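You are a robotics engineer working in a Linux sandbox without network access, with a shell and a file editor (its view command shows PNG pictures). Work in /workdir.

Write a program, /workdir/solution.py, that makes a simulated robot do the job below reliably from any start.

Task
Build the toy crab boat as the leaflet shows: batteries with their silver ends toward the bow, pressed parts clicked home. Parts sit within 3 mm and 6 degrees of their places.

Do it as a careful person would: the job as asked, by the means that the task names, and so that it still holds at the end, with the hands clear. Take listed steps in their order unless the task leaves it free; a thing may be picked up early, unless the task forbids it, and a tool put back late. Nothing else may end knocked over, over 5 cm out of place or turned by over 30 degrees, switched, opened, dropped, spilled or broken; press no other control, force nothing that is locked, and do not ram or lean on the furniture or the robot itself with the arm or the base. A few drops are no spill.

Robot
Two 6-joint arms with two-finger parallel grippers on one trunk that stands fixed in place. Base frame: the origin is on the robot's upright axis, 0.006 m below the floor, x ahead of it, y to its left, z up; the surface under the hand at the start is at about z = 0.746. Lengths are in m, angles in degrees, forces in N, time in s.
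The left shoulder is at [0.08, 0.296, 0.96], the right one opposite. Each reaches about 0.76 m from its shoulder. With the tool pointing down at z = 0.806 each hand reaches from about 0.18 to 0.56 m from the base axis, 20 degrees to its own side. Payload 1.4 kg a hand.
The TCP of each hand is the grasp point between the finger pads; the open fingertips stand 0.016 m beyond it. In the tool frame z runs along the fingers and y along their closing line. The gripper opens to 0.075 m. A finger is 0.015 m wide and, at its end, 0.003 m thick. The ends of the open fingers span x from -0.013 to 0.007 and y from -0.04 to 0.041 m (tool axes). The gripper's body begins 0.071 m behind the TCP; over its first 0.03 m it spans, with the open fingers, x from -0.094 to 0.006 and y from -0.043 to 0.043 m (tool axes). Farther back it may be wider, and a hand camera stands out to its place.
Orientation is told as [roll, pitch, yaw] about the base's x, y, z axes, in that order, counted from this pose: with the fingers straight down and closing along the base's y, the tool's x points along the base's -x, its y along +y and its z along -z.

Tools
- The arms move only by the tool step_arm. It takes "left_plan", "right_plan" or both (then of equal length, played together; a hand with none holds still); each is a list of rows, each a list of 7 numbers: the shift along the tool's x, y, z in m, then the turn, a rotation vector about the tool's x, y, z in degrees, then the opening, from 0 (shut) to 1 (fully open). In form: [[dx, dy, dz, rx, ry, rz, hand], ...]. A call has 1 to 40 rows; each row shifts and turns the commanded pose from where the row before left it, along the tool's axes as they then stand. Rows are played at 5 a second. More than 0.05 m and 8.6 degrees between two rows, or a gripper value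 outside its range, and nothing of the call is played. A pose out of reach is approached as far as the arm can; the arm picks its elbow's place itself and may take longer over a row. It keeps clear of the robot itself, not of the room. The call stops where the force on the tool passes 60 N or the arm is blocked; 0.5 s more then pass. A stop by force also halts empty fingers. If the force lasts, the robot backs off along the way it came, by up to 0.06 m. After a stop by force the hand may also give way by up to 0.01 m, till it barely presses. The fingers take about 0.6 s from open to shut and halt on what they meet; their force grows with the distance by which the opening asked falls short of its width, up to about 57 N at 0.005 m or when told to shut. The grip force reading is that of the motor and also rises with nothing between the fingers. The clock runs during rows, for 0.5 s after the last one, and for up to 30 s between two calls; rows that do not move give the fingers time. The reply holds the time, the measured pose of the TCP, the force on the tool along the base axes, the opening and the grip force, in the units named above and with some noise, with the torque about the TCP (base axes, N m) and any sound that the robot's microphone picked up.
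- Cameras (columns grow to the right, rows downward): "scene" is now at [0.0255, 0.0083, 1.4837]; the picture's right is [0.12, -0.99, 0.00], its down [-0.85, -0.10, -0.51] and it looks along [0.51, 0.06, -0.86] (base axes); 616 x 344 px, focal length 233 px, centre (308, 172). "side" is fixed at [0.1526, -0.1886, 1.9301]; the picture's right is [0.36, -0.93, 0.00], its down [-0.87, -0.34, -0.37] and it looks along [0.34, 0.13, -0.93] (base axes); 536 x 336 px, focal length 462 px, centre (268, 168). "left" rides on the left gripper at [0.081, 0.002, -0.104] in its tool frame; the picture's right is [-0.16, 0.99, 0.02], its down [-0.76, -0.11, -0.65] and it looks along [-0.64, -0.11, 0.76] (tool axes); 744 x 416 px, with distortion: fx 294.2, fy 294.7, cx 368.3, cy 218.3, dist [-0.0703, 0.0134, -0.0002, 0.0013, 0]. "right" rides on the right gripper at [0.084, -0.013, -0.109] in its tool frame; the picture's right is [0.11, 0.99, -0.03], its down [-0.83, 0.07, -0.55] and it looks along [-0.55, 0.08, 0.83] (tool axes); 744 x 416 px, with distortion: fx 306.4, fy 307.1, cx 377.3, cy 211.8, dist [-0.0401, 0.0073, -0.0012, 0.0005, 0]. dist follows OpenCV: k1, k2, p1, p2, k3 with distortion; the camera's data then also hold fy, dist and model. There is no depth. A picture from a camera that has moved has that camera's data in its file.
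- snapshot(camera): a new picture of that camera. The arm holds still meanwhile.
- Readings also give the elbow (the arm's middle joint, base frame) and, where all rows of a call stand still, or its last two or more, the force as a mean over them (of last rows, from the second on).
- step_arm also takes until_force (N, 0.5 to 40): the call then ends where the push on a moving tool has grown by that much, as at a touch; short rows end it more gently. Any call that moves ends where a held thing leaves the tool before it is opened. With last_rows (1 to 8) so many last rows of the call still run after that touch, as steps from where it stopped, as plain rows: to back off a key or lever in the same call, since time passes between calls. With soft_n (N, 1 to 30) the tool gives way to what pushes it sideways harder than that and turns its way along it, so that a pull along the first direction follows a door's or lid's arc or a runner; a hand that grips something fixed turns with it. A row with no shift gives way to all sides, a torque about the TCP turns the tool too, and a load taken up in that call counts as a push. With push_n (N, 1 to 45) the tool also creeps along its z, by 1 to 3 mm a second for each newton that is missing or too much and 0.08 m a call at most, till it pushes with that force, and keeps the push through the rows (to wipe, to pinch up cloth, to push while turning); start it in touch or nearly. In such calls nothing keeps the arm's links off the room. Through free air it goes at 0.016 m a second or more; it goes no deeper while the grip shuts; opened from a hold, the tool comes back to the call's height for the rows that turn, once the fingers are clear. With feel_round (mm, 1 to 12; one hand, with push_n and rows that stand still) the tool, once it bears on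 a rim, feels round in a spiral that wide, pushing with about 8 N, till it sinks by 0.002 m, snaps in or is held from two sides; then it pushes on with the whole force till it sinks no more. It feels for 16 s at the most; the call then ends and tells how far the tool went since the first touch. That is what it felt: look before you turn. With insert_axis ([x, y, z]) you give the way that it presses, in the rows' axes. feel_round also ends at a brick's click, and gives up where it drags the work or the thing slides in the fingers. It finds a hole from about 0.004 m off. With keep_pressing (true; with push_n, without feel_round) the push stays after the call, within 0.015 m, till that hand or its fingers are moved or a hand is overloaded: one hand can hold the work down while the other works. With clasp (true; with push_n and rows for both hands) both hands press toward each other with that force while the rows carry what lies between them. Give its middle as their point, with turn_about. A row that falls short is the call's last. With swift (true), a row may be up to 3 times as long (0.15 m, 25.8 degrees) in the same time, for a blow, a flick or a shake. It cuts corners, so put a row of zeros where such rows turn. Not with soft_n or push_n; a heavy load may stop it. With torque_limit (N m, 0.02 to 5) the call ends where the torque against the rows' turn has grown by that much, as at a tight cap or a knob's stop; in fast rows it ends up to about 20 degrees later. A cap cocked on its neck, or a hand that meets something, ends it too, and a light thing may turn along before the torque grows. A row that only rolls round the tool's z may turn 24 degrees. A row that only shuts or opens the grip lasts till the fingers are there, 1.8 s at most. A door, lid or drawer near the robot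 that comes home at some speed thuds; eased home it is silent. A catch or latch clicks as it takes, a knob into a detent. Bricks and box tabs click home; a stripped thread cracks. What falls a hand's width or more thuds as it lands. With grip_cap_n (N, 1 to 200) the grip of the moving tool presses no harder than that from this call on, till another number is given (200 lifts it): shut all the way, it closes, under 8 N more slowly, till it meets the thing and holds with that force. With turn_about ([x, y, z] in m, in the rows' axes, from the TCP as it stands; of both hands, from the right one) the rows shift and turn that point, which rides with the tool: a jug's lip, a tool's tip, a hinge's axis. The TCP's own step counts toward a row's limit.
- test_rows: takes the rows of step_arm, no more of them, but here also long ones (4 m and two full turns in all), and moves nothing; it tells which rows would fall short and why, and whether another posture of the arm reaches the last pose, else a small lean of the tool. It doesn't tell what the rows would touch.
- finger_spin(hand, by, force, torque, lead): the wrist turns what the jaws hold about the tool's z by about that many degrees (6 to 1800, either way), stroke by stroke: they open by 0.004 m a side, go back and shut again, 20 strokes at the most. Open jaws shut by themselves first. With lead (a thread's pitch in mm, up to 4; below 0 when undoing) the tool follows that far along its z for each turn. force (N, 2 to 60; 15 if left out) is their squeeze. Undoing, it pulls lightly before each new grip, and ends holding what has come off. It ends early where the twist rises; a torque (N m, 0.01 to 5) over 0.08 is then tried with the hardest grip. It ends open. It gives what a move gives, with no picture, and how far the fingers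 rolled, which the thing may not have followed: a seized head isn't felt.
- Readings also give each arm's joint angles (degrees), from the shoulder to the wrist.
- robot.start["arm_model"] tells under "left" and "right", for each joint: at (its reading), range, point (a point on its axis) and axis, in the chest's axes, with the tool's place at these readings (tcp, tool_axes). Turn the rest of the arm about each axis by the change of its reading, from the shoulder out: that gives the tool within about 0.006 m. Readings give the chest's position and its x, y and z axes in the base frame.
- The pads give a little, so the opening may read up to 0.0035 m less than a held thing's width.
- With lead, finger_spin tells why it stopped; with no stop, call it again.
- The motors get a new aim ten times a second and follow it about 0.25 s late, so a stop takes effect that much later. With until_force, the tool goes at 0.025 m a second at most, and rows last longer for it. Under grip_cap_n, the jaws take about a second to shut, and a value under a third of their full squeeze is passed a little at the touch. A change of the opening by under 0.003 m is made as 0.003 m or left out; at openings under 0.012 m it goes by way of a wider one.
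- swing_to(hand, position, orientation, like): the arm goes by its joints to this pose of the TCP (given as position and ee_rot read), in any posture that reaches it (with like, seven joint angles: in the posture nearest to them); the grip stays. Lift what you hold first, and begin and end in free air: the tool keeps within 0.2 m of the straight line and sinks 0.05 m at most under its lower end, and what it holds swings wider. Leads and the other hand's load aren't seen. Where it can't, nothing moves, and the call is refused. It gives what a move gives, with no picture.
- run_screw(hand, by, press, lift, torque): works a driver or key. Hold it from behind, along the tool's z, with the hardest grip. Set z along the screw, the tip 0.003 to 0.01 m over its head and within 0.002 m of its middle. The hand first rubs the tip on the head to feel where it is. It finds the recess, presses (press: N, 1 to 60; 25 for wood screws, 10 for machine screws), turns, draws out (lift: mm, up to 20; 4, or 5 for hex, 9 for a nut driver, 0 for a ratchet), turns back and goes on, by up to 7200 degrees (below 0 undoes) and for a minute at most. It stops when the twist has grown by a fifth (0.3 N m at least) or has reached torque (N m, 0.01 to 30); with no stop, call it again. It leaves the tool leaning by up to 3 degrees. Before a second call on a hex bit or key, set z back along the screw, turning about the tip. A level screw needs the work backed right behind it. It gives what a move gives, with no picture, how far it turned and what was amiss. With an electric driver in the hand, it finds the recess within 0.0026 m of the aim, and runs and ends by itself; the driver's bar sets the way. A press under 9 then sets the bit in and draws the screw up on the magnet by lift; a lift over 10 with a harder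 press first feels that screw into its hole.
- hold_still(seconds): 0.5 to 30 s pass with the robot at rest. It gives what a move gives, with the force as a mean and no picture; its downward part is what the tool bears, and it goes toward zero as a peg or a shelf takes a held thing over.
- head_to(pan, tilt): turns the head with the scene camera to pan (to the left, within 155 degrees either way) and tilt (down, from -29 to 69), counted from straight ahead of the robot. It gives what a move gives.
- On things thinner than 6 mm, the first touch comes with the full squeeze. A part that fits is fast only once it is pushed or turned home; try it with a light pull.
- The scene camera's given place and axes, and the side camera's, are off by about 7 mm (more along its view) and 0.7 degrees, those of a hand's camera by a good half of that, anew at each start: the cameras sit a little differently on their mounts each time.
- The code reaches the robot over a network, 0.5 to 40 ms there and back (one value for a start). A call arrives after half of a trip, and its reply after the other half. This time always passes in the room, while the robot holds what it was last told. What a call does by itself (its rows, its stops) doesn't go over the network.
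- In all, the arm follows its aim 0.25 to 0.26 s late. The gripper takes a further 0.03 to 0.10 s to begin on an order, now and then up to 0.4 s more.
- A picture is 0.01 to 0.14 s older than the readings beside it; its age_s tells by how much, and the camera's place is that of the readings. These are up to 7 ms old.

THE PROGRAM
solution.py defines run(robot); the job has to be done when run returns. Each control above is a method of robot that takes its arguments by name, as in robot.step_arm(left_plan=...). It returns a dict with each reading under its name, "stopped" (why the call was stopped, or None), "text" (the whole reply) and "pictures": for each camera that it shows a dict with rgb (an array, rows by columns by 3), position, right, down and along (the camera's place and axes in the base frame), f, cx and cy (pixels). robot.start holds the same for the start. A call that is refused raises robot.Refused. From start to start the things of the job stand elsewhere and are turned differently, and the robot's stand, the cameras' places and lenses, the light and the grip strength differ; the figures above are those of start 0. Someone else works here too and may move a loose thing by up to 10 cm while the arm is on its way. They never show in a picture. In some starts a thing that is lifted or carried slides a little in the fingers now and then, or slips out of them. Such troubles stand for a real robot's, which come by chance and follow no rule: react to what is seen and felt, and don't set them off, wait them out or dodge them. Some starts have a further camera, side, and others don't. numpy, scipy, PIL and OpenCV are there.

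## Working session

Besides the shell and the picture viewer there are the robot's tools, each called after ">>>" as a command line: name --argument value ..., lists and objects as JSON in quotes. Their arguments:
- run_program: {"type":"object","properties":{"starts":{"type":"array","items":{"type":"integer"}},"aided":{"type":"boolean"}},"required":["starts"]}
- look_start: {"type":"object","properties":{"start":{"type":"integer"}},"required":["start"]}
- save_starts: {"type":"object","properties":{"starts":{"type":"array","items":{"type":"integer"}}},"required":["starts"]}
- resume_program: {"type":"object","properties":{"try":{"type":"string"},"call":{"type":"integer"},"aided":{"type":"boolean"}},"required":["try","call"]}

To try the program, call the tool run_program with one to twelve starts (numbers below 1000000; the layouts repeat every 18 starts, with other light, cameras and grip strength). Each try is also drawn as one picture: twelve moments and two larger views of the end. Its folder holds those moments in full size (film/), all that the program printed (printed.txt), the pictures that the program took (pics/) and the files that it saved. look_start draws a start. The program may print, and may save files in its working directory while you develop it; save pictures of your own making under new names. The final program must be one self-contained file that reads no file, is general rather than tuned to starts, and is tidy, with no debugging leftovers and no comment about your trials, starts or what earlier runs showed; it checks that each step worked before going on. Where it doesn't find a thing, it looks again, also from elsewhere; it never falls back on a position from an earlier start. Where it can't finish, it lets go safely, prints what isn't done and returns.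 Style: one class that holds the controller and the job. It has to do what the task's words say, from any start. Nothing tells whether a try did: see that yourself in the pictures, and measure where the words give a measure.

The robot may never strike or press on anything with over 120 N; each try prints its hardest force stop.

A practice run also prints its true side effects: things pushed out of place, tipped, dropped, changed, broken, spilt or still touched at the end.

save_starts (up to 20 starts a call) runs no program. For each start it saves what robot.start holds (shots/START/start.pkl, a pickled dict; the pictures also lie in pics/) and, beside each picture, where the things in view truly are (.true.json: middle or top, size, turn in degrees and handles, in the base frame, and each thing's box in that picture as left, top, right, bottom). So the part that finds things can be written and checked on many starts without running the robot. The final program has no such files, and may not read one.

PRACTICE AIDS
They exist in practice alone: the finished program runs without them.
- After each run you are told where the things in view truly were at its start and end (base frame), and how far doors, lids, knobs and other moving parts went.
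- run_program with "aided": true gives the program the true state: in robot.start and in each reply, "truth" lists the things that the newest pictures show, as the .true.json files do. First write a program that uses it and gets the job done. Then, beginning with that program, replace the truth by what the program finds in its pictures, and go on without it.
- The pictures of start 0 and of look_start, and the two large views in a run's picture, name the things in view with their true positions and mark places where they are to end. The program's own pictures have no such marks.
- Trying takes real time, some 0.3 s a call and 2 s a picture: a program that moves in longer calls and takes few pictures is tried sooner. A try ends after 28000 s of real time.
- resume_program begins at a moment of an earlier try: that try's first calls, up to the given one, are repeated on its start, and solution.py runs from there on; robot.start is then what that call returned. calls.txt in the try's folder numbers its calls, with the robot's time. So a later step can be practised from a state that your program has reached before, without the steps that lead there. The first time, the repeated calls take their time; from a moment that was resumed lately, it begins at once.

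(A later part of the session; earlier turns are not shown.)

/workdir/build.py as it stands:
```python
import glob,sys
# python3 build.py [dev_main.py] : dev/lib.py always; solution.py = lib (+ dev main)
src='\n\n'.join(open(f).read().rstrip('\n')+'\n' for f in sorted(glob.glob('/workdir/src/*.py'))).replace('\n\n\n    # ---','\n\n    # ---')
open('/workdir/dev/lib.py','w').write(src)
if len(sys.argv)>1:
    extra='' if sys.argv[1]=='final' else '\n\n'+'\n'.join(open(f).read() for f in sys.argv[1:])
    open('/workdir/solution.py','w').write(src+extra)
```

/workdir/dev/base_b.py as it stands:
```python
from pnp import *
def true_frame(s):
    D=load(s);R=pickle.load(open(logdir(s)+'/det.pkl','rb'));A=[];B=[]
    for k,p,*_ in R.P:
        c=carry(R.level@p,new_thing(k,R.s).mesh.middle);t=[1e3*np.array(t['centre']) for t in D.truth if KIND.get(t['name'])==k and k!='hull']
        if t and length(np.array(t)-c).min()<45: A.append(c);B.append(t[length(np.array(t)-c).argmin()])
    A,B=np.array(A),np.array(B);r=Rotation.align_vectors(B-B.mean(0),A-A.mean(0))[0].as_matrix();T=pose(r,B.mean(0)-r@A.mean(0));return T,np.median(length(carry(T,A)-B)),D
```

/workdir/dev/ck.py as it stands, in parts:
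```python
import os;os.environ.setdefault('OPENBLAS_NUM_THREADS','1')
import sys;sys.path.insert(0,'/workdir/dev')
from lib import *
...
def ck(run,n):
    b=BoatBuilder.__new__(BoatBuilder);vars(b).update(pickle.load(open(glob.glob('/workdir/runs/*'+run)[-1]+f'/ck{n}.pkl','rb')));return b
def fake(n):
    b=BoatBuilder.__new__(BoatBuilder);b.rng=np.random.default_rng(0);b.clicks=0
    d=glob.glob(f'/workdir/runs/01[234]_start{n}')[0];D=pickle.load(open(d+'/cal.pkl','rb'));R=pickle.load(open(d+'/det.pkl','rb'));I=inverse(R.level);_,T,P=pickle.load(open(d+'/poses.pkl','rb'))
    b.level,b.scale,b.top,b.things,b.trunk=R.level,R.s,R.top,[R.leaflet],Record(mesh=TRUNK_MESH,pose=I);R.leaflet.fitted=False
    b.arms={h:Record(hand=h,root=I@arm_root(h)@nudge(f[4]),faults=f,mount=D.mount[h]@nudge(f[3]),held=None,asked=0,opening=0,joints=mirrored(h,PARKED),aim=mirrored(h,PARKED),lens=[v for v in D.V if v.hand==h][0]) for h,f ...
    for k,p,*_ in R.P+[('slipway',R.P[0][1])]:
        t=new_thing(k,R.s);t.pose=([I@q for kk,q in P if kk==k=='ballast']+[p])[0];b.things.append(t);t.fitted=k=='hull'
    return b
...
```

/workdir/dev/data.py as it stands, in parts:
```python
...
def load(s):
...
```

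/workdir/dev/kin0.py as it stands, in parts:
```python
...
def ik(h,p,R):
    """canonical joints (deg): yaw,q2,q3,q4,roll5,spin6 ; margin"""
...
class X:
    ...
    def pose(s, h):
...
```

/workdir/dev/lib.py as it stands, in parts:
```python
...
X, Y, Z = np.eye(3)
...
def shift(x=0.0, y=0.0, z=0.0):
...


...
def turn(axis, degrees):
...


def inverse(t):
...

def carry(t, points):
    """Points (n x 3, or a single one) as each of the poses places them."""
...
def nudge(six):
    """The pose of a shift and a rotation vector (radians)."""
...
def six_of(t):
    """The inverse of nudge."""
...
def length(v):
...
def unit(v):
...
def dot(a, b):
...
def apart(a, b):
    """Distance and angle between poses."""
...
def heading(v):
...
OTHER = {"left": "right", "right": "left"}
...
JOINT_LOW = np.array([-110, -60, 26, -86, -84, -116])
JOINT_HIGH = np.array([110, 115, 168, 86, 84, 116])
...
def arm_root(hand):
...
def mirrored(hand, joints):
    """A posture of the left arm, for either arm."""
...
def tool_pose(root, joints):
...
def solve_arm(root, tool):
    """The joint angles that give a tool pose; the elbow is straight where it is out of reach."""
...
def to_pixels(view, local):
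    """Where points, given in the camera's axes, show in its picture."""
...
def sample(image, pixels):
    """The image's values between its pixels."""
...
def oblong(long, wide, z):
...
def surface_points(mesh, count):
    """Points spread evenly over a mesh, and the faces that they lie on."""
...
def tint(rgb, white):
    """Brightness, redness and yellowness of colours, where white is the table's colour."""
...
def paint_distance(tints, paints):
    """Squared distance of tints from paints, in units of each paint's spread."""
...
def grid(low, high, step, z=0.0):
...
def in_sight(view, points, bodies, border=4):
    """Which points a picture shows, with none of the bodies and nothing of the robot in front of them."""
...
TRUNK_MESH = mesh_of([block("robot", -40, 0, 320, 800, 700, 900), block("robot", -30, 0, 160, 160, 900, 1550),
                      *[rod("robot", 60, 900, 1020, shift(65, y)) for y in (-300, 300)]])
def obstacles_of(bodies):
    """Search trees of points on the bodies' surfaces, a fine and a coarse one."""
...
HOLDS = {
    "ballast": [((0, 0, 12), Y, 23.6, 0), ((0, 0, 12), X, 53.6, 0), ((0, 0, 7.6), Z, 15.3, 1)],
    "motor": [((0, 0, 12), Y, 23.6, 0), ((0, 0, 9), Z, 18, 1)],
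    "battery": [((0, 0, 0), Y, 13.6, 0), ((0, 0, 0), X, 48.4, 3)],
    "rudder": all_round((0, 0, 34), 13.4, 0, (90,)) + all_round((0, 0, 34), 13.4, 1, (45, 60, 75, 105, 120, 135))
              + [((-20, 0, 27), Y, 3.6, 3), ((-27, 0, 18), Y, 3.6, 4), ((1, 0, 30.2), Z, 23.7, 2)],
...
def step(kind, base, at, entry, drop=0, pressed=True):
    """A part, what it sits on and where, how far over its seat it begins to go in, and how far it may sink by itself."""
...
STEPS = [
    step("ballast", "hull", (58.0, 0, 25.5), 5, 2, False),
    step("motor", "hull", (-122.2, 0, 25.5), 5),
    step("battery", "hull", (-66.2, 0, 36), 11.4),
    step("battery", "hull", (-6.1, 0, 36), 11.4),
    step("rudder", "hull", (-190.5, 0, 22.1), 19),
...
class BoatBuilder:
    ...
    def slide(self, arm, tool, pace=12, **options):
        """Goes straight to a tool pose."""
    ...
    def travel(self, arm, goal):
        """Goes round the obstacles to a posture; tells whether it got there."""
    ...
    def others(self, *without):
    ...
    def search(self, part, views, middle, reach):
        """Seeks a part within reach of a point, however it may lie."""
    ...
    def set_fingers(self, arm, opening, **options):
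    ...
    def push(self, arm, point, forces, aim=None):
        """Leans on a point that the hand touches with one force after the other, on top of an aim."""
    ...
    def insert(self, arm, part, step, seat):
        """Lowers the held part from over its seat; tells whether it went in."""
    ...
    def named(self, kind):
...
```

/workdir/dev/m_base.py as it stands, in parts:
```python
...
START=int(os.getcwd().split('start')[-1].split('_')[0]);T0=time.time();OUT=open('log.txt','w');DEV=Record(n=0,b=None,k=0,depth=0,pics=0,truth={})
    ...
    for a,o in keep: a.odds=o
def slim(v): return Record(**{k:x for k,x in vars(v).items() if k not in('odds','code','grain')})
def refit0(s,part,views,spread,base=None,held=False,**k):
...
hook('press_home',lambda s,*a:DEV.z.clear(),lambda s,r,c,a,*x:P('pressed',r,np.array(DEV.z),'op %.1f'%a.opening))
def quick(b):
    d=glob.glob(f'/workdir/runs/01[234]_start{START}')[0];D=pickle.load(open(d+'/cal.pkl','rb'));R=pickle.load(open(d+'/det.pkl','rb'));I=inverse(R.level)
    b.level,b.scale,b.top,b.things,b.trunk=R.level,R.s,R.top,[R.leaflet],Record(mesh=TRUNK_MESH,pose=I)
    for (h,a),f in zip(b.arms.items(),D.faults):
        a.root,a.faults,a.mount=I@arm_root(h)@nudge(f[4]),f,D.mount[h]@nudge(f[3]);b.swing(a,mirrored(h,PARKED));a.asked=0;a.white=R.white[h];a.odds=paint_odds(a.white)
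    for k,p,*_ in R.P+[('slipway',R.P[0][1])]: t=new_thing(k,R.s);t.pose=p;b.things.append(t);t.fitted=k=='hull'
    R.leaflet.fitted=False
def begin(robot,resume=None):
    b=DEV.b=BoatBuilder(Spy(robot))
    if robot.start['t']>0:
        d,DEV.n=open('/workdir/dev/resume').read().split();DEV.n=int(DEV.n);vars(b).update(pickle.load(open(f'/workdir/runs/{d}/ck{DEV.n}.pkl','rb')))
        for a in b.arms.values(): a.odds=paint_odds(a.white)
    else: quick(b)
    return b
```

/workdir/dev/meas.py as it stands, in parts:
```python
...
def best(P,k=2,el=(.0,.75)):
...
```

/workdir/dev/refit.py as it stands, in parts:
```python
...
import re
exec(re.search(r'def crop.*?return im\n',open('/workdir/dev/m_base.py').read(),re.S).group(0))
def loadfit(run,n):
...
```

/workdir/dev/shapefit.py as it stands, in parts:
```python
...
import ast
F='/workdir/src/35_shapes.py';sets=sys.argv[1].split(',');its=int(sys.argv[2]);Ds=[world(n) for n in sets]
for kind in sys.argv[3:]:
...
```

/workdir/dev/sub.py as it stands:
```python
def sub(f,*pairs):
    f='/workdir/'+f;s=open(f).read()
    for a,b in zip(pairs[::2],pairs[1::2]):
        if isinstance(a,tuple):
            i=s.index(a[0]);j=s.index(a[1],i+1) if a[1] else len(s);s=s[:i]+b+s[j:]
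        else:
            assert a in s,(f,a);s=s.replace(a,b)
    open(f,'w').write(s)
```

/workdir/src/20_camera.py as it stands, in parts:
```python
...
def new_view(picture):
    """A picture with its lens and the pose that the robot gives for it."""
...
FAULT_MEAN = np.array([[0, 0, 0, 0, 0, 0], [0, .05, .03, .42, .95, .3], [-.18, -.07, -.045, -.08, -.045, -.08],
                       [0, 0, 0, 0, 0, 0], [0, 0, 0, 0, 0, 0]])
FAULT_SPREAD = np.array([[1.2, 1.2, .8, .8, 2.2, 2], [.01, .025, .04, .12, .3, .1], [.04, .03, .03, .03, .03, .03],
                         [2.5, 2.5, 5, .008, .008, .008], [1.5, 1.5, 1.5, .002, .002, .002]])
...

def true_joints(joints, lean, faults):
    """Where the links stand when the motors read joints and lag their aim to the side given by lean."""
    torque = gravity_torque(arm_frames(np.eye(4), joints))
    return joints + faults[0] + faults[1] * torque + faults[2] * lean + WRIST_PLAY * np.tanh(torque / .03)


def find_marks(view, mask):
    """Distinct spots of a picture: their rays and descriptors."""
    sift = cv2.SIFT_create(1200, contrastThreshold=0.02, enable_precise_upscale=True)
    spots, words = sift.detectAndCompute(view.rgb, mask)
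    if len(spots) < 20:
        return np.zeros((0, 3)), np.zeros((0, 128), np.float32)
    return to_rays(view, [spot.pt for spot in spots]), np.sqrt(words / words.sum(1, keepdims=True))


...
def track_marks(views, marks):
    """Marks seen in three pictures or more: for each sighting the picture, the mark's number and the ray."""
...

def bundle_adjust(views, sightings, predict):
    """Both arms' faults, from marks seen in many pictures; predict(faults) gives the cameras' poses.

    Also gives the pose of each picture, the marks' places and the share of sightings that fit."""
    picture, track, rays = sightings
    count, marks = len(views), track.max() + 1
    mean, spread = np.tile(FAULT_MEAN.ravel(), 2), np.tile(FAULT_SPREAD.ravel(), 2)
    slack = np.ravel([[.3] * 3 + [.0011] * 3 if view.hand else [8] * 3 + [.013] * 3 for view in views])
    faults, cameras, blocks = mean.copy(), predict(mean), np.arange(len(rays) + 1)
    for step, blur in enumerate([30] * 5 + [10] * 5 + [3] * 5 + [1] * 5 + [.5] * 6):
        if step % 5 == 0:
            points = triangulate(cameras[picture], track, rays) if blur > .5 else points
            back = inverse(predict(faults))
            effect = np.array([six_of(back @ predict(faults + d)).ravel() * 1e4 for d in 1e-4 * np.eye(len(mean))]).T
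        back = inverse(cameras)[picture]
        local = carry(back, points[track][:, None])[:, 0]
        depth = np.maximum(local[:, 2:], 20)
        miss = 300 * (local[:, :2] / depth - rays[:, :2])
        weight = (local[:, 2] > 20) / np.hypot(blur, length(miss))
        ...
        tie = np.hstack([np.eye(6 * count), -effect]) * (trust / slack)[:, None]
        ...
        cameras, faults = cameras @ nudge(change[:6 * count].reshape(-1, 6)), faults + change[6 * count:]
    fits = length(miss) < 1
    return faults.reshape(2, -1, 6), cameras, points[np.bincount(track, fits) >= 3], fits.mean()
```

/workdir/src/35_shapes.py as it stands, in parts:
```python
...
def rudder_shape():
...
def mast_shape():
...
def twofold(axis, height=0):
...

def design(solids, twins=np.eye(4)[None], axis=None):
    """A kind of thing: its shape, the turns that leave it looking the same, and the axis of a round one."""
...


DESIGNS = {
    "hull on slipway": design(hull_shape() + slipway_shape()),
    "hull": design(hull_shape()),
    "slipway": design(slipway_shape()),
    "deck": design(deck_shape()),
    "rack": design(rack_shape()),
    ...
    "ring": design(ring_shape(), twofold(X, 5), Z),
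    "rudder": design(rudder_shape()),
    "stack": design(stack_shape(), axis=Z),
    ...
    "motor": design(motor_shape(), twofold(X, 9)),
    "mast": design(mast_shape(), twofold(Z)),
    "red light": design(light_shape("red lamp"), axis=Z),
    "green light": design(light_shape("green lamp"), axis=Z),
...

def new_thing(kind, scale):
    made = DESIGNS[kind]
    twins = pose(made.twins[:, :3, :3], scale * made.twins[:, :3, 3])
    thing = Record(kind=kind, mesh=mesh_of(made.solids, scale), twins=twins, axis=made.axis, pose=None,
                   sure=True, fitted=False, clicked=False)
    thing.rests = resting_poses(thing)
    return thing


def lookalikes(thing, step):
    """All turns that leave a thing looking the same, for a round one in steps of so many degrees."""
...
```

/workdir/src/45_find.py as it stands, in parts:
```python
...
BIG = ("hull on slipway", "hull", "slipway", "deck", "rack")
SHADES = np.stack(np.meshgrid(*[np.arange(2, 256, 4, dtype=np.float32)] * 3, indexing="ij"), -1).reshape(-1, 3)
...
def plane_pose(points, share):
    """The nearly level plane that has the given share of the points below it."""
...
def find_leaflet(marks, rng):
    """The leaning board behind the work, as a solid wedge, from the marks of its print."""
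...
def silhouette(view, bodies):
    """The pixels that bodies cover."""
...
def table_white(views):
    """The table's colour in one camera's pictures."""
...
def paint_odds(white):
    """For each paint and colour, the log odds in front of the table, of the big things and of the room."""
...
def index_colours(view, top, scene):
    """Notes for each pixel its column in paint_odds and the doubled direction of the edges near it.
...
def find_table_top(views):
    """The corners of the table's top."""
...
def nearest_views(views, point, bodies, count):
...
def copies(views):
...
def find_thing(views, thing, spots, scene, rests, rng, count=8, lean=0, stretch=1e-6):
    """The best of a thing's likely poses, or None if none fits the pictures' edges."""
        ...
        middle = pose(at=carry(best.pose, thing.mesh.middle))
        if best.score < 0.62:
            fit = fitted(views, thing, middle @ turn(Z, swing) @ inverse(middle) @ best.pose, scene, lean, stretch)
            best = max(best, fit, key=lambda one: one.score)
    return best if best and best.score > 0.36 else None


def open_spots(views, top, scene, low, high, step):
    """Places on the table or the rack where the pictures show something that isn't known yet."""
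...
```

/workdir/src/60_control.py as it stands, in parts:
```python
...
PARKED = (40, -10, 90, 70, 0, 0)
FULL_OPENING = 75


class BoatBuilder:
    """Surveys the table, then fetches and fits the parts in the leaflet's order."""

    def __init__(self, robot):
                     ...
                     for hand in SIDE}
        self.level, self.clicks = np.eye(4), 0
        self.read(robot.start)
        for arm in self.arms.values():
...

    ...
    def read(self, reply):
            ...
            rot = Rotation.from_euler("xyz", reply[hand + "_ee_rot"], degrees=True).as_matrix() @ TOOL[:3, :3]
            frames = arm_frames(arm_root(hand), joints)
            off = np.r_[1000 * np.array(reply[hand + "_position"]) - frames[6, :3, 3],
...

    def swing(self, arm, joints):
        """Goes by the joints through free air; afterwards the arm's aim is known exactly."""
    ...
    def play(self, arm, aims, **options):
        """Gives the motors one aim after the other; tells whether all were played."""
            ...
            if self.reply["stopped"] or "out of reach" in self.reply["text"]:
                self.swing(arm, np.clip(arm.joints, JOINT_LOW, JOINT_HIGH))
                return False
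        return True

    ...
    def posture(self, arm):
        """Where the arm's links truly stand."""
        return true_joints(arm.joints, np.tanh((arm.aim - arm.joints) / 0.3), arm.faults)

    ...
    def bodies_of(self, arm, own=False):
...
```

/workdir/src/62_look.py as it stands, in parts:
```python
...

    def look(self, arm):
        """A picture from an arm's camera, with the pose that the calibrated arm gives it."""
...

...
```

```bash
cd /workdir; grep -n -A12 'def jmove' dev/kin0.py dev/base0.py dev/base_b.py| cut -c1-240 | head -40; grep -n 'jmove' runs/014_start17/solution.py | cut -c1-100 | head -3; sed -n 1,14p runs/014_start17/calls.txt
```

```text
dev/kin0.py:74:    def jmove(s,h,p,R,g=None,hold=2,**kw):
dev/kin0.py-75-        q0=ik(h,*s.cmd[h])[0];q1,ok=ik(h,p,R)
dev/kin0.py-76-        assert ok,(p,q1)
dev/kin0.py-77-        for n in range(1,100):
dev/kin0.py-78-            P=[fk(h,q0+(q1-q0)*i/n) for i in range(n+1)]
dev/kin0.py-79-            if all(np.linalg.norm(a[0]-b[0])<.045 and Rot.from_matrix(a[1].T@b[1]).magnitude()<np.radians(8) for a,b in zip(P,P[1:])): break
dev/kin0.py-80-        s.play(h,P[1:],g,hold,**kw)
dev/kin0.py-81-    def snap(s, c, tag=''):
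dev/kin0.py-82-        r = s.r.snapshot(camera=c)
dev/kin0.py-83-        s.log.append(dict(cam=c,tag=tag,pic=r['pictures'][c],truth=r.get('truth'),read={k: v for k, v in s.last.items() if k not in('pictures','truth')},cmd=dict(s.cmd)))
dev/kin0.py-84-        return r
dev/kin0.py-85-    def save(s):
dev/kin0.py-86-        pickle.dump(s.log, open('log.pkl', 'wb'))
7:    for h in SG: x.jmove(h,*fk(h,m(h,pk)),g=0.0,hold=0)
11:            x.jmove(h,*fk(h,m(h,q)),hold=3);x.snap(h)
12:        x.jmove(h,*fk(h,m(h,pk)),hold=0)
1 2.0 s step_arm
2 4.0 s step_arm
3 5.0 s head_to
4 5.0 s snapshot
5 8.8 s step_arm
6 8.8 s snapshot
7 11.3 s step_arm
8 11.3 s snapshot
9 13.9 s step_arm
10 13.9 s snapshot
11 16.0 s step_arm
12 16.0 s snapshot
13 19.8 s step_arm
14 19.8 s snapshot
```

```bash
cd /workdir; cat > src/63_survey.py <<'EOF'
    # ------------------------------------------------------------ the survey

    def survey(self):
        """Pictures of the table from many postures of both arms."""
        views = []
        for arm in self.arms.values():
            self.swing(arm, mirrored(arm.hand, PARKED))
            self.set_fingers(arm, 0)
        for arm in self.arms.values():
            for posture in mirrored(arm.hand, SURVEY):
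                self.play(arm, [posture] * 4)
                views.append(self.snapshot(arm))
            self.play(arm, [mirrored(arm.hand, PARKED)])
        return views

    def calibrate(self, views):
        """Finds the faults of both arms and the true poses of the pictures; gives the places of the marks in them."""
        own = [[view for view in views if view.hand == hand] for hand in self.arms]
        joints, aims = (np.array([[vars(view.arms[view.hand])[key] for view in some] for some in own]) for key in ("joints", "aim"))
        mounts = [nudge(six_of(inverse(tool_pose(arm_root(hand), read)) @ [view.pose for view in some]).mean(0))
                  for hand, read, some in zip(self.arms, joints, own)]

        def predict(faults):
            return np.vstack([tool_pose(arm_root(hand) @ nudge(fault[4]), true_joints(read, lean_of(read, aim), fault))
                              @ mount @ nudge(fault[3])
                              for hand, fault, read, aim, mount in zip(self.arms, faults.reshape(2, -1, 6), joints, aims, mounts)])

        marks = [find_marks(view, mask) for some in own for mask in [finger_mask(some)] for view in some]
        faults, cameras, marks = bundle_adjust(track_marks(views, marks), predict)
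        for arm, fault, mount in zip(self.arms.values(), faults, mounts):
            for state in [arm] + [view.arms[arm.hand] for view in views]:
                state.faults, state.root, state.mount = fault, arm_root(arm.hand) @ nudge(fault[4]), mount @ nudge(fault[3])
        for view, camera in zip(views, cameras):
            view.pose, view.slack = camera, np.diag(np.repeat([0.2, 0.0006], 3) ** 2)
            view.robot = [body for state in view.arms.values() for body in self.bodies_of(state, state.hand == view.hand)]
        return marks

    def level_by(self, plane, views):
        """Counts all places from a plane."""
        back = inverse(plane)
        for one in views + [body for view in views for body in view.robot] + self.scene() + [self.trunk]:
            one.pose = back @ one.pose
        for arm in self.arms.values():
            arm.root = back @ arm.root

    def find_table(self, views, marks):
        """Finds the table's height, colour and outline, and the leaflet that stands on it."""
        plane = plane_pose(marks[(abs(marks - (520, -50, 750)) < (230, 520, 45)).all(1)], 0.04)
        self.level_by(plane, views)
        for arm in self.arms.values():
            own = [view for view in views if view.hand == arm.hand]
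            arm.white = table_white(own)
            arm.odds = paint_odds(arm.white)
            for view in own:
                view.white, view.odds = arm.white, arm.odds
        self.top = find_table_top(views)
        self.things = list(filter(None, [find_leaflet(carry(inverse(plane), marks), self.rng)]))

    def find_big_things(self, views):
        """Finds the hull on its slipway, the deck and the rack, and by them the kit's size; tells whether it did."""
        self.scale = 1.0
        for kinds, stretch in ((["hull on slipway", "hull", "slipway"], 0.06), (["deck"] * 2, 0.02), (["rack"] * 2, 1e-6)):
            thing, scene = new_thing(kinds[0], self.scale), self.scene()
            for view in views:
                index_colours(view, self.top, scene)
            spots = open_spots(views, self.top, scene, self.top.min(0), (800, self.top[:, 1].max()), 12)
            found = find_thing(views, thing, spots, scene, thing.rests[:1], self.rng, stretch=stretch)
            if not found:
                return thing.kind == "rack"
            self.scale *= found.grown
            self.things += [new_thing(kind, self.scale, found.pose) for kind in kinds[1:]]
        feet = [carry(thing.pose, oblong(160, 60, 0)) for thing in self.things if thing.kind in BIG]
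        self.level_by(plane_pose(np.vstack(feet), 0.5), views)
        return True

    def find_parts(self, views):
        """Finds the small parts, first as they mostly lie and then in any way; those that don't show have no pose."""
        scene = self.scene()
        parts = [new_thing(kind, self.scale) for kind in DESIGNS for step in STEPS if step.kind == kind != "deck"]
        self.things += parts
        for view in views:
            index_colours(view, self.top, scene)
        spots = open_spots(views, self.top, scene, self.top.min(0), (850, self.top[:, 1].max()), 4)
        for thorough, part in itertools.product((False, True), parts):
            rests = part.rests if thorough else part.rests[:DESIGNS[part.kind].usual]
            found = part.pose is None and find_thing(views, part, spots, self.scene(), rests, self.rng, 8 + 16 * thorough)
            if found and (thorough or found.score > 0.45):
                part.pose, part.sure = found.pose, found.score > 0.45
                for view in views:
                    covered = silhouette(view, [part])
                    view.code[covered], view.grain[covered] = 3 * len(SHADES), 0
                filled = np.vstack([surface_points(part.mesh, 600)[0] * (share, share, 1) for share in (1, 0.6, 0.2)])
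                spots = spots[cKDTree(carry(part.pose, filled) * (1, 1, 0.3)).query(spots)[0] > 6]
        feet = [corners[corners[:, 2].argmin()] for part in parts if part.sure for corners in [carry(part.pose, part.mesh.corners)]]
        feet += [carry(thing.pose, oblong(160, 60, 0))[::2] for thing in self.things if thing.kind in BIG]
        self.level_by(plane_pose(np.vstack(feet), 0.45), views)
EOF
python3 - <<'EOF'
import sys;sys.path.insert(0,'/workdir/dev')
from sub import sub
sub('src/20_camera.py',
'def true_joints(joints, lean, faults):','''def lean_of(joints, aim):
    """To which side, from -1 to 1, the motors pull on their joints."""
    return np.tanh((aim - joints) / 0.3)


def true_joints(joints, lean, faults):''',
'def find_marks(view, mask):','''def finger_mask(views):
    """Leaves out what is dark in nearly all pictures of one hand's camera."""
    dark = np.percentile([view.rgb.max(2) for view in views], 80, axis=0) < 110
    return 1 - cv2.dilate(dark.astype(np.uint8), np.ones((13, 13)))


def find_marks(view, mask):''',
'def bundle_adjust(views, sightings, predict):','def bundle_adjust(sightings, predict):',
"Also gives the pose of each picture, the marks' places and the share of sightings that fit.","Also gives the pose of each picture and the marks' places.",
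('    count, marks = len(views)','    for step, blur in enumerate'),'''    mean, spread = np.tile(FAULT_MEAN.ravel(), 2), np.tile(FAULT_SPREAD.ravel(), 2)
    faults, cameras, blocks = mean.copy(), predict(mean), np.arange(len(rays) + 1)
    count, marks = len(cameras), track.max() + 1
    slack = np.tile(np.repeat([0.3, 0.0011], 3), count)
''',
('    fits = length(miss) < 1',None),'''    return faults.reshape(2, -1, 6), cameras, points[np.bincount(track, length(miss) < 1) >= 3]
''')
sub('src/35_shapes.py',
('def design(','DESIGNS = {'),'''def design(solids, twins=np.eye(4)[None], axis=None, usual=1):
    """A kind of thing: its shape, the turns that leave it looking the same, the axis of a round one,
    and in how many ways it usually lies."""
    return Record(solids=solids, twins=twins, axis=axis, usual=usual)


''',
'design(rudder_shape())','design(rudder_shape(), usual=3)','design(mast_shape(), twofold(Z))','design(mast_shape(), twofold(Z), usual=2)',
'lamp"), axis=Z)','lamp"), axis=Z, usual=2)',
'def new_thing(kind, scale):','def new_thing(kind, scale, place=None):',
'''axis=made.axis, pose=None,
                   sure=True, fitted=False, clicked=False)''','''axis=made.axis, pose=place,
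                   sure=place is not None, fitted=kind == "hull", clicked=False)''')
sub('src/60_control.py',
'FULL_OPENING = 75\n','''FULL_OPENING = 75
SURVEY = [(45, 20, 100, 80, -35, 55), (10, 40, 60, 75, -40, 85), (40, -5, 105, 70, -30, 105), (10, 10, 110, 50, -35, 105),
          (-45, 20, 85, 80, 35, 100), (-30, 15, 115, -10, 30, 105), (-25, 25, 90, 0, -5, 55), (-45, 30, 65, 80, 0, 10),
          (-15, 25, 95, 80, 40, -55), (-50, 10, 115, 60, 45, -85), (-30, -5, 130, 30, 45, -95), (15, -15, 130, 35, 30, -110),
          (15, 35, 80, 50, 40, -105), (15, 45, 55, 70, 30, -110), (-25, 40, 40, 80, -10, -80), (10, 35, 60, 80, 0, 0)]
''',
'        self.level, self.clicks = np.eye(4), 0\n','''        self.trunk, self.things = Record(mesh=TRUNK_MESH, pose=np.eye(4)), []
        self.top, self.scale, self.clicks = None, 1.0, 0
''',
'np.tanh((arm.aim - arm.joints) / 0.3)','lean_of(arm.joints, arm.aim)',
'''                self.swing(arm, np.clip(arm.joints, JOINT_LOW, JOINT_HIGH))
''','''                for one in (arm, self.arms[OTHER[arm.hand]]):
                    self.swing(one, np.clip(one.joints, JOINT_LOW, JOINT_HIGH))
''')
sub('src/62_look.py',
('    def look(self, arm):','        frames = arm_frames'),'''    def snapshot(self, arm):
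        """A picture from an arm's camera, with the state of both arms."""
        view = new_view(self.robot.snapshot(camera=arm.hand)["pictures"][arm.hand])
        view.hand, view.arms = arm.hand, dict(zip(self.arms, copies(self.arms.values())))
        return view

    def look(self, arm):
        """A picture from an arm's camera, with the pose that the calibrated arm gives it."""
        view = self.snapshot(arm)
''')
sub('src/45_find.py','        if best.score < 0.62:','        if big or best.score < 0.62:')
sub('dev/m_base.py',"not in('odds','code','grain')","not in('odds','code','grain','arms')")
EOF
python3 build.py; cat > dev/det.py <<'EOF'
from ck import *
import kin0,lib
def logdir(s): return glob.glob(f'/workdir/runs/01[234]_start{s}')[0]
def calibrated(n):
    f=logdir(n)+'/cal2.pkl'
    if not os.path.exists(f):
        b=BoatBuilder(Record(start=pickle.load(open(logdir(n)+'/start.pkl','rb'))));V=[]
        for l in pickle.load(open(logdir(n)+'/log.pkl','rb'))[1:33]:
            b.read(l['read'])
            for h,a in b.arms.items(): a.aim=kin0.ik(h,*l['cmd'][h])[0]
            b.robot.snapshot=lambda camera:{'pictures':{camera:l['pic']}};V.append(b.snapshot(b.arms[l['cam']]))
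        t=time.time();M=b.calibrate(V);b.robot=b.reply=None;pickle.dump((b,V,M),open(f,'wb'))
        D=pickle.load(open(logdir(n)+'/cal.pkl','rb'));C=np.array([v.pose for v in V]);C0=np.array([v.pose for v in D.V[1:33]]);G=nudge(six_of(C@inverse(C0)).mean(0));pickle.dump(G,open(logdir(n)+'/G.pkl','wb'));d,a=apart(C,G@C0);print(n,'cal %.0fs d %.2f a %.3f'%(time.time()-t,d.max(),a.max()),end=' ')
    return pickle.load(open(f,'rb'))
def detect(n):
    b,V,M=calibrated(n);t0=time.time();sc={};ft=lib.find_thing
    def g(v,th,*a,**k):
        r=ft(v,th,*a,**k);sc[id(th) if th.kind not in BIG else th.kind.split()[0]]=r.score if r else 0;return r
    lib.find_thing=g;b.find_table(V,M);ok=b.find_big_things(V);t1=time.time();b.find_parts(V);lib.find_thing=ft;out=''
    s,T,P=pickle.load(open(logdir(n)+'/poses.pkl','rb'));G=b.trunk.pose@pickle.load(open(logdir(n)+'/G.pkl','rb'));zs=[]
    for x in b.things[1:]:
        q=sc.get(id(x),sc.get(x.kind,1))
        if x.pose is None: out+=' | NO '+x.kind;continue
        e=[(length(carry(G@p,x.mesh.middle)-carry(x.pose,x.mesh.middle)),apart(G@p,x.pose@lookalikes(x,2))[1].min()) for k,p in P if k==x.kind]
        if (e and (min(e)[0]>2.5 or min(e)[1]>6)) or q<.45: out+=' | %s %.2f %s'%(x.kind,q,np.round(min(e),0) if e else '')
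        zs.append(carry(x.pose,x.mesh.corners)[:,2].min())
    print(n,'t %.0f %.0f'%(t1-t0,time.time()-t1),'s %.3f'%(b.scale/s),'big',[int(100*sc[k]) for k in('hull','deck','rack')],'z %.1f'%min(zs),out,flush=True)
    for a in b.arms.values(): a.odds=None
    pickle.dump(b,open(logdir(n)+'/b.pkl','wb'))
if __name__=='__main__':
    cv2.setNumThreads(1)
    for n in sys.argv[1:]: detect(n)
EOF
cd dev; (python3 det.py 10 0 1 2 3 4 5 6 7 > /tmp/o1 2>&1 & python3 det.py 8 9 11 12 13 14 15 16 17 > /tmp/o2 2>&1; wait; cat /tmp/o1 /tmp/o2 | cut -c1-250)
```

```text
10 cal 8s d 0.08 a 0.007 10 t 21 29 s 1.001 big [64, 67, 65] z -1.2  | creel 0.77 [3. 1.]
0 cal 7s d 0.20 a 0.008 0 t 21 30 s 1.001 big [63, 61, 71] z -1.0 
1 cal 7s d 0.17 a 0.025 1 t 21 27 s 1.000 big [61, 55, 63] z -1.3  | creel 0.64 [5. 3.] | battery 0.74 [3. 5.]
2 cal 7s d 0.10 a 0.007 2 t 19 28 s 0.999 big [60, 64, 68] z -0.9 
3 cal 7s d 0.14 a 0.016 3 t 22 29 s 1.000 big [69, 64, 65] z -0.9  | creel 0.72 [3. 1.]
4 cal 7s d 0.13 a 0.009 4 t 19 28 s 0.997 big [64, 68, 70] z -2.7  | wheelhouse 0.58 [3. 2.]
5 cal 7s d 0.10 a 0.009 5 t 23 30 s 1.001 big [64, 61, 70] z -1.0 
6 cal 7s d 0.09 a 0.006 6 t 21 26 s 1.006 big [70, 59, 73] z -1.9 
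7 cal 6s d 0.10 a 0.015 7 t 20 35 s 0.999 big [69, 69, 64] z -2.8  | ballast 0.37 [ 5. 90.]
8 cal 8s d 0.07 a 0.010 8 t 19 26 s 0.998 big [65, 64, 71] z -1.0  | battery 0.74 [ 4. 12.]
9 cal 7s d 0.09 a 0.013 9 t 21 30 s 1.004 big [67, 49, 68] z -1.4 
11 cal 7s d 0.18 a 0.066 11 t 21 22 s 1.002 big [71, 65, 68] z -1.3 
12 cal 6s d 0.12 a 0.011 12 t 20 26 s 1.000 big [65, 64, 67] z -0.8 
13 cal 6s d 0.13 a 0.016 13 t 18 27 s 1.002 big [67, 68, 69] z -0.7 
14 cal 7s d 0.10 a 0.009 14 t 22 30 s 1.000 big [56, 59, 64] z -1.0 
15 cal 7s d 0.09 a 0.009 15 t 19 32 s 1.001 big [65, 64, 58] z -0.9 
16 cal 8s d 0.08 a 0.009 16 t 21 27 s 1.000 big [64, 63, 70] z -0.7 
17 cal 7s d 0.08 a 0.010 17 t 20 31 s 0.999 big [63, 65, 72] z -1.0 
```

```bash
cd /workdir; python3 - <<'EOF'
import sys;sys.path.insert(0,'/workdir/dev')
from sub import sub
sub('dev/ck.py',('def fake(n):','COL='),'''def fake(n):
    b=pickle.load(open(glob.glob(f'/workdir/runs/01[234]_start{n}')[0]+'/b.pkl','rb'))
    b.things=[t if t.kind=='leaflet' else Record(**{**vars(new_thing(t.kind,b.scale,t.pose)),'sure':t.sure}) for t in b.things]
    for h,a in b.arms.items(): a.joints=a.aim=mirrored(h,PARKED);a.asked=a.opening=0
    return b
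''')
sub('dev/m_base.py',('def quick(b):','def begin('),'''class U(pickle.Unpickler):
    def find_class(s,m,n): return Record if n=='BoatBuilder' else super().find_class(m,n)
def quick(b):
    R=U(open(glob.glob(f'/workdir/runs/01[234]_start{START}')[0]+'/b.pkl','rb')).load();b.scale,b.top,b.trunk=R.scale,R.top,R.trunk
    b.things=[t if t.kind=='leaflet' else Record(**{**vars(new_thing(t.kind,b.scale,t.pose)),'sure':t.sure}) for t in R.things]
    for h,a in b.arms.items():
        r=R.arms[h];a.root,a.faults,a.mount,a.white=r.root,r.faults,r.mount,r.white;b.swing(a,mirrored(h,PARKED));a.asked=0;a.odds=paint_odds(a.white)
''')
EOF
cat dev/refit.py | cut -c1-250; for r in 14 16; do grep -A1 ' pick ' runs/022_start$r/log.txt | grep -v '^--' | awk '/ pick /{k=$5} /refit/{printf "%s%s ",k,$5}'; echo; done
```

```text
from vis import *
import re
exec(re.search(r'def crop.*?return im\n',open('/workdir/dev/m_base.py').read(),re.S).group(0))
def loadfit(run,n):
    F=pickle.load(open(glob.glob('/workdir/runs/*'+run)[-1]+f'/fit{n}.pkl','rb'));b=BoatBuilder.__new__(BoatBuilder);b.things=[];b.scale=F.scale;F.base=None
    for k,p,ip,ib,*f in F.things:
        t=new_thing(k,F.scale);t.pose=p;t.fitted=f[0] if f else k=='hull';b.things.append(t)
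        if ip: F.part=t
        if ib: F.base=t
    F.b=b;F.held=getattr(F,'held',getattr(F,'carrier',0));return F
def rel(F):
    o=[six_of(inverse(F.b.goal_of(st))@F.part.pose@lookalikes(F.part,1)) for st in STEPS if st.kind==F.part.kind];o=np.vstack(o)*[1,1,1,57.3,57.3,57.3];return o[length(o).argmin()]
if __name__=='__main__':
    T=[]
    for n in sys.argv[2:]:
        F=loadfit(sys.argv[1],n);p0=[v.pose for v in F.views+[F.base] if v];t=time.time();r=F.b.refit(F.part,F.views,F.spread,F.base,F.held);m=carry(F.part.pose,F.part.mesh.middle*(1,1,.3))
        print(n,np.array(r.scores),r.counts,rel(F) if F.base else '',*[carry(v.pose@inverse(p),m)-m for v,p in zip(F.views+[F.base],p0)],'%.1fs'%(time.time()-t))
        T+=[crop(v,m,min(2*F.part.mesh.radius+40,110 if F.part.kind!='deck' else 400),330,r.lines) for v in F.views]
    mont(T,4,False,1,'/workdir/dev/v.png')
ballast[4] ballast[73] motor[39] motor[58] battery[70] battery[47] rudder[69] rudder[72] deck[54] creel[66] creel[43] drum[49] hatch[43] hatch[44] hatch[42] hatch[45] ring[20] ring[21] ring[20] mast[75] mast[49] mast[79] wheelhouse[74] wheelhouse[58] roof[47] roof[47] roof[47] roof[46] 
ballast[73] ballast[57] motor[66] motor[53] battery[60] battery[57] battery[64] rudder[57] rudder[43] deck[51] creel[67] creel[65] drum[57] hatch[53] ring[23] ring[23] ring[22] ring[22] mast[58] wheelhouse[46] wheelhouse[66] roof[1] roof[40] 
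```

```bash
cd /workdir; sed -i 's/best.score > 0.36 else None/best.score > 0.25 else None/' src/45_find.py; python3 build.py; cat >> dev/ck.py <<'EOF'
def fake_views(n,b):
    _,V,_=pickle.load(open(glob.glob(f'/workdir/runs/01[234]_start{n}')[0]+'/cal2.pkl','rb'))
    for a in b.arms.values(): a.odds=paint_odds(a.white)
    for v in V:
        v.white,v.odds=b.arms[v.hand].white,b.arms[v.hand].odds
        for x in [v]+v.robot: x.pose=b.trunk.pose@x.pose
    return V
EOF
cat > /tmp/a.py <<'EOF'
import sys;sys.path.insert(0,'/workdir/dev')
from ck import *
cv2.setNumThreads(1)
for n in sys.argv[1:]:
    b=fake(n);V=fake_views(n,b);out='';t=time.time()
    for k in HOLDS:
        if k=='deck': continue
        r=[]
        for w in('hull','deck','rack'):
            m=b.named(w).pose[:3,3];f=b.search(new_thing(k,b.scale),nearest_views(V,m+80*Z,[],3),m,140);r.append(int(100*f.score) if f else 0)
        p=b.named(k);m=p.pose[:3,3];f=b.search(p,nearest_views(V,m+10*Z,b.others(p),3),m+(50,50,0),140)
        d,a=apart(f.pose@lookalikes(p,2),p.pose) if f else (0,0)
        out+=' %s %d/%s'%(k[:5],max(r),'%d%s'%(100*f.score,'' if ((d<5)&(a<10)).any() else '!') if f else '--')
    print(n,out,'%.0f'%(time.time()-t),flush=True)
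EOF
(python3 /tmp/a.py 0 7 > /tmp/o1 & python3 /tmp/a.py 9 16 > /tmp/o2; wait; cat /tmp/o1 /tmp/o2)
```

```text
0  balla 48/83 motor 37/63 batte 36/84 rudde 34/81 creel 34/75 drum 44/57 hatch 27/64 mast 34/84 ring 30/66 wheel 29/62 roof 0/54 red l 36/60 green 30/56 stack 46/61 199
7  balla 47/62! motor 43/57 batte 33/72 rudde 45/73 creel 41/74 drum 46/59 hatch 0/67 mast 42/83 ring 29/79 wheel 31/69 roof 0/65 red l 0/60 green 0/48 stack 49/78 189
9  balla 49/84 motor 31/54 batte 39/85 rudde 78/75 creel 45/73 drum 34/54 hatch 35/71 mast 39/80 ring 63/64 wheel 33/67 roof 0/64 red l 59/59 green 61/60 stack 38/66 195
16  balla 48/83 motor 30/64 batte 35/81 rudde 38/53 creel 38/71 drum 44/55 hatch 32/62 mast 34/70 ring 34/68 wheel 34/67 roof 49/56 red l 0/63 green 0/67 stack 38/77 200
```

```bash
cd /workdir; cat > /tmp/a.py <<'EOF'
import sys;sys.path.insert(0,'/workdir/dev')
from ck import *
cv2.setNumThreads(1)
def share(views,thing,place,scene):
    points,faces=surface_points(thing.mesh,400);points=carry(place,points);d=[];o=[]
    for v in views:
        seen=in_sight(v,points,scene+[Record(mesh=thing.mesh,pose=place)])&(dot(thing.mesh.normals[faces]@place[:3,:3].T,unit(v.pose[:3,3]-points))>.3)
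        L=carry(inverse(v.pose),points[seen]);d.append(paint_distance(tint(sample(v.rgb,to_pixels(v,L)),v.white),thing.mesh.paints[faces[seen]]))
    return int(100*(np.concatenate(d+[[99]])<10).mean())
for n in sys.argv[1:]:
    b=fake(n);V=fake_views(n,b);out='';t=time.time()
    for k in HOLDS:
        if k in('deck','roof','hatch','red light'): continue
        r=[]
        for w in('hull','deck'):
            m=b.named(w).pose[:3,3];W=nearest_views(V,m+80*Z,[],3);p=new_thing(k,b.scale);f=b.search(p,W,m,140);r.append((int(100*f.score),share(W,p,f.pose,b.scene())) if f else (0,0))
        p=b.named(k);m=p.pose[:3,3]
        out+=' %s %d,%d/%d'%(k[:5],*max(r),share(nearest_views(V,m+10*Z,b.others(p),3),p,p.pose,b.others(p)))
    print(n,out,'%.0f'%(time.time()-t),flush=True)
EOF
(python3 /tmp/a.py 0 7 > /tmp/o1 & python3 /tmp/a.py 9 16 > /tmp/o2; wait; cat /tmp/o1 /tmp/o2)
```

```text
0  balla 48,80/99 motor 32,65/95 batte 31,57/99 rudde 47,2/95 creel 32,57/94 drum 39,94/98 mast 31,94/99 ring 34,98/99 wheel 31,32/94 green 0,0/87 stack 48,85/99 101
7  balla 47,99/99 motor 0,0/95 batte 25,95/98 rudde 47,43/98 creel 41,66/87 drum 50,98/99 mast 34,93/98 ring 28,99/99 wheel 29,81/97 green 0,0/86 stack 37,75/99 100
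9  balla 38,99/99 motor 31,88/87 batte 0,0/99 rudde 38,75/98 creel 49,90/95 drum 33,91/87 mast 37,89/99 ring 34,98/98 wheel 31,81/99 green 61,78/81 stack 32,94/99 98
16  balla 48,99/99 motor 31,59/96 batte 26,39/99 rudde 44,34/98 creel 34,59/98 drum 42,97/99 mast 47,68/99 ring 31,99/97 wheel 30,75/92 green 31,98/89 stack 37,63/99 97
```

```bash
cd /workdir; cat > dev/m_t.py <<'EOF'
def run(robot):
    b=begin(robot);a=b.arms['left'];ob=obstacles_of(b.scene()+[b.trunk]);g=grid((450,100),(650,500),10).reshape(-1,3);r=length(g[:,:2]-(60,300))
    for tilt,rr,spin in((5,480,0),(22,560,0),(22,560,80),(35,560,0)):
        s=g[abs(r-rr)<15];p=s[ob[1].query(s)[0].argmax()]
        T=pose(at=p)@turn(Z,heading(p-a.root[:3,3]))@turn(Y,180-tilt)@turn(Z,spin)@shift(2,0,-15.5)
        for mode in(0,1):
            b.travel(a,solve_arm(a.root,shift(z=60)@T));b.slide(a,shift(z=5)@T);b.slide(a,shift(z=-3)@T,3);aim=a.aim;t0=tool_pose(a.root,a.joints);P('==',tilt,spin,mode,a.joints)
            def rep(f): t=tool_pose(a.root,a.joints);P(f,'F',a.force,'d',(t-t0)[:3,3],'%.1f'%apart(t,t0)[1],'lag',np.array(apart(t,tool_pose(a.root,a.aim))),a.aim-a.joints if f>30 else '')
            if mode==0:
                last=0
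                for f in(10,20,30,38,46,54,62):
                    ok=b.push(a,p,np.outer([*np.linspace(last,f,4),f],-Z),aim);rep(f);last=f
                    if not ok: break
                if ok: b.push(a,p,np.outer(np.linspace(last,0,5),-Z),aim)
            else:
                try:
                    for i in range(2):
                        b.read(b.robot.step_arm(left_plan=[[0]*7]*15,push_n=45,insert_axis=(-Z@T[:3,:3]).tolist()));rep(0)
                except robot.Refused: pass
                b.read(b.robot.step_arm(left_plan=[[*(.04*Z@T[:3,:3]),0,0,0,0]]*2));rep(0);b.swing(a,a.joints)
            b.slide(a,shift(z=60)@T)
EOF
python3 build.py dev/m_base.py dev/m_t.py
```

```text
(no output)
```

>>> run_program --starts '[14]' --aided true

```text
start 14: the program ran to its end; ended at 148 s after 77 calls; force stops 0; side effects: none; picture: runs/024_start14/film.png
truly, at the start (base frame, m): ballast bar middle [0.505, -0.33, 0.755], turned 43.0 degrees; toy creel middle [0.407, 0.25, 0.761], turned -125.0 degrees; toy creel middle [0.346, 0.171, 0.761], turned -41.0 degrees; fish hatch middle [0.569, -0.482, 0.758], turned 83.0 degrees; winch drum middle [0.606, 0.256, 0.759], turned -107.0 degrees; wheelhouse middle [0.769, -0.444, 0.769], turned 71.0 degrees; smoke stack middle [0.423, -0.4, 0.765], turned 73.0 degrees; boat mast middle [0.604, 0.446, 0.815], turned 121.0 degrees; life ring middle [0.644, -0.479, 0.752], turned -60.0 degrees; boat rudder middle [0.638, 0.113, 0.769], turned -82.0 degrees; battery middle [0.262, 0.088, 0.754], turned -7.0 degrees; battery middle [0.42, 0.143, 0.754], turned 30.0 degrees; boat motor middle [0.506, 0.444, 0.757], turned -114.0 degrees; boat deck middle [0.371, -0.185, 0.76], turned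 -86.0 degrees; cabin roof middle [0.377, 0.388, 0.759], turned 125.0 degrees; red side light middle [0.222, 0.285, 0.754], turned 62.0 degrees
truly, at the end (base frame, m): ballast bar middle [0.505, -0.33, 0.755], turned 43.0 degrees; toy creel middle [0.407, 0.25, 0.761], turned -125.0 degrees; toy creel middle [0.346, 0.171, 0.761], turned -41.0 degrees; fish hatch middle [0.569, -0.482, 0.758], turned 83.0 degrees; winch drum middle [0.606, 0.256, 0.759], turned -107.0 degrees; wheelhouse middle [0.769, -0.444, 0.769], turned 71.0 degrees; smoke stack middle [0.423, -0.4, 0.765], turned 73.0 degrees; boat mast middle [0.696, 0.424, 0.754], turned 56.0 degrees; life ring middle [0.644, -0.479, 0.752], turned -60.0 degrees; boat rudder middle [0.638, 0.113, 0.769], turned -82.0 degrees; battery middle [0.262, 0.088, 0.754], turned -7.0 degrees; battery middle [0.42, 0.143, 0.754], turned 30.0 degrees; boat motor middle [0.506, 0.444, 0.757], turned -114.0 degrees; boat deck middle [0.371, -0.185, 0.76], turned -86.0 degrees; cabin roof middle [0.377, 0.388, 0.759], turned 125.0 degrees; red side light middle [0.222, 0.285, 0.754], turned 62.0 degrees
```

```bash
cd /workdir; dev/lg 024_start14 | head -80
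```

```text
5 == 5 0 0 [10.7 67.3 45.1 59.4 2 0.3]
6 10 F [-1.9 -1.2 19.9] d [1.2 2.8 -2.7] 1.0 lag [74.5 8.4]
7 20 F [-4.3 -2.9 24.9] d [5.3 3.9 -7.1] 2.2 lag [111.2 13.4]
8 30 F [0.3 -2.7 26.3] d [40.4 9.6 -18] 9.6 lag [163.2 25.1]
9 38 F [1.6 0.8 31.8] d [56.1 -2.8 -29.4] 12.8 lag [194 30.5] [0.4 12.8 6.9 10.8 0.3 1]
10 46 F [1.1 -0.2 38.1] d [55.6 -2.6 -31] 12.6 lag [222.7 33.3] [0.4 15.3 8.1 9.9 0.4 0.1]
11 ! stopped in row 5 (left hand): the arm was blocked (hand on something outside); the commanded pose is now the measured one
13 54 F [4.7 0.4 2.2] d [65 -2.7 -11.6] 15.6 lag [7.4 0.4] [0.1 -0.3 2 -1.3 0.1 0.1]
17 == 5 0 1 [10.7 68.9 45.8 59.3 1.2 0.3]
18 0 F [-8 -2.1 29.7] d [0.2 1 -5.3] 0.7 lag [14.7 0.7]
19 0 F [-9.6 -2.6 41.1] d [-1.6 1.1 -14.9] 3.5 lag [6.4 2.2]
20 0 F [-0.2 0 22.3] d [0.2 0.8 -4] 0.6 lag [15.9 0.7]
25 == 22 0 0 [6 72.6 39 44.9 1.3 0.1]
26 10 F [-1.5 0.4 13.4] d [-0.4 0 -2.9] 0.4 lag [70.5 8.5]
27 20 F [-3.2 -1.1 20.9] d [-1.9 -0.3 -5.9] 0.8 lag [129 17.4]
28 30 F [-1.6 -0.9 30.2] d [-7.6 -0.9 -16.3] 2.2 lag [176.9 25.3]
29 38 F [3.6 0.5 38.6] d [-8.4 -1.2 -18.6] 2.5 lag [220.3 32.5] [-0.3 15 8.1 9.4 0.2 -0.5]
30 ! stopped in row 5 (left hand): the arm was blocked (hand on something outside); the commanded pose is now the measured one
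32 46 F [5.1 -0.3 5.4] d [-0.1 0.4 0.4] 0.7 lag [15.2 1.8] [-0 0.6 1.4 -0.1 0 0]
36 == 22 0 1 [6.3 73.1 38.1 45.6 1.1 0.4]
37 0 F [-15.6 -2.9 28.7] d [0.6 0.6 -5.5] 0.7 lag [18.9 0.5]
38 0 F [-17.3 -2.8 42.8] d [3.5 -1.5 -13.8] 2.4 lag [13.8 1.4]
39 0 F [-5.7 -1.1 22] d [-4.3 0.4 -9.9] 1.9 lag [13.7 1]
44 == 22 80 0 [1.4 63.2 61.5 32.3 2.9 -75.2]
45 10 F [0.4 -1.4 16] d [-1.4 -0.8 -3.7] 0.7 lag [90.2 12.4]
46 20 F [0.2 0.2 23.6] d [-6 -1.2 -9.5] 1.4 lag [153.9 23.1]
47 30 F [0.7 0.5 29.9] d [-9.5 -1.8 -17.7] 2.3 lag [213.2 33.8]
48 ! stopped in row 5 (left hand): the arm was blocked (hand on something outside); the commanded pose is now the measured one
50 38 F [0.5 0.4 2] d [-0.6 1.9 1.2] 1.3 lag [5.5 0.6] [-0.1 -0.1 0.9 -0.4 -0.3 0.1]
54 == 22 80 1 [1.7 63.1 61.8 31.7 2.7 -75.5]
55 0 F [-21.9 -6.8 31.5] d [1.6 -0.6 -6.4] 4.1 lag [16.7 3.2]
56 0 F [-28.6 -9.2 43.5] d [0.7 -0.8 -14.7] 7.2 lag [10.6 5.9]
57 0 F [-7.5 -6.1 19.3] d [1 -0.9 -3.9] 4.8 lag [18.6 4]
62 == 35 0 0 [6.3 57.6 73.6 12.4 1 0.3]
63 10 F [-1.4 -0.5 16.9] d [-1.5 -0.2 -3.3] 0.4 lag [99.5 13.6]
64 20 F [-1.3 -0.1 24.8] d [-6.7 -0.5 -9.3] 1.4 lag [168 25.4]
65 30 F [1 -0.5 31] d [-10.4 -1.1 -17.8] 2.4 lag [232 37.4]
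66 ! stopped in row 5 (left hand): the arm was blocked (hand on something outside); the commanded pose is now the measured one
68 38 F [3.1 -0.1 2.5] d [0.1 -1.3 1.4] 0.9 lag [7.8 0.8] [0.1 0.2 0.8 -0.1 0 0]
72 == 35 0 1 [6.1 57.4 73.9 12.1 1.2 0.2]
73 0 F [-27.7 -2.9 36.5] d [-0.8 0.9 -11.6] 2.2 lag [12.6 1.2]
74 0 F [-33.7 -4.4 46.1] d [-0.1 1.8 -13.5] 3.7 lag [11.3 2.5]
75 0 F [-7.7 -0.9 19.1] d [0.5 0.5 -2.5] 0.8 lag [21.6 0.8]
```

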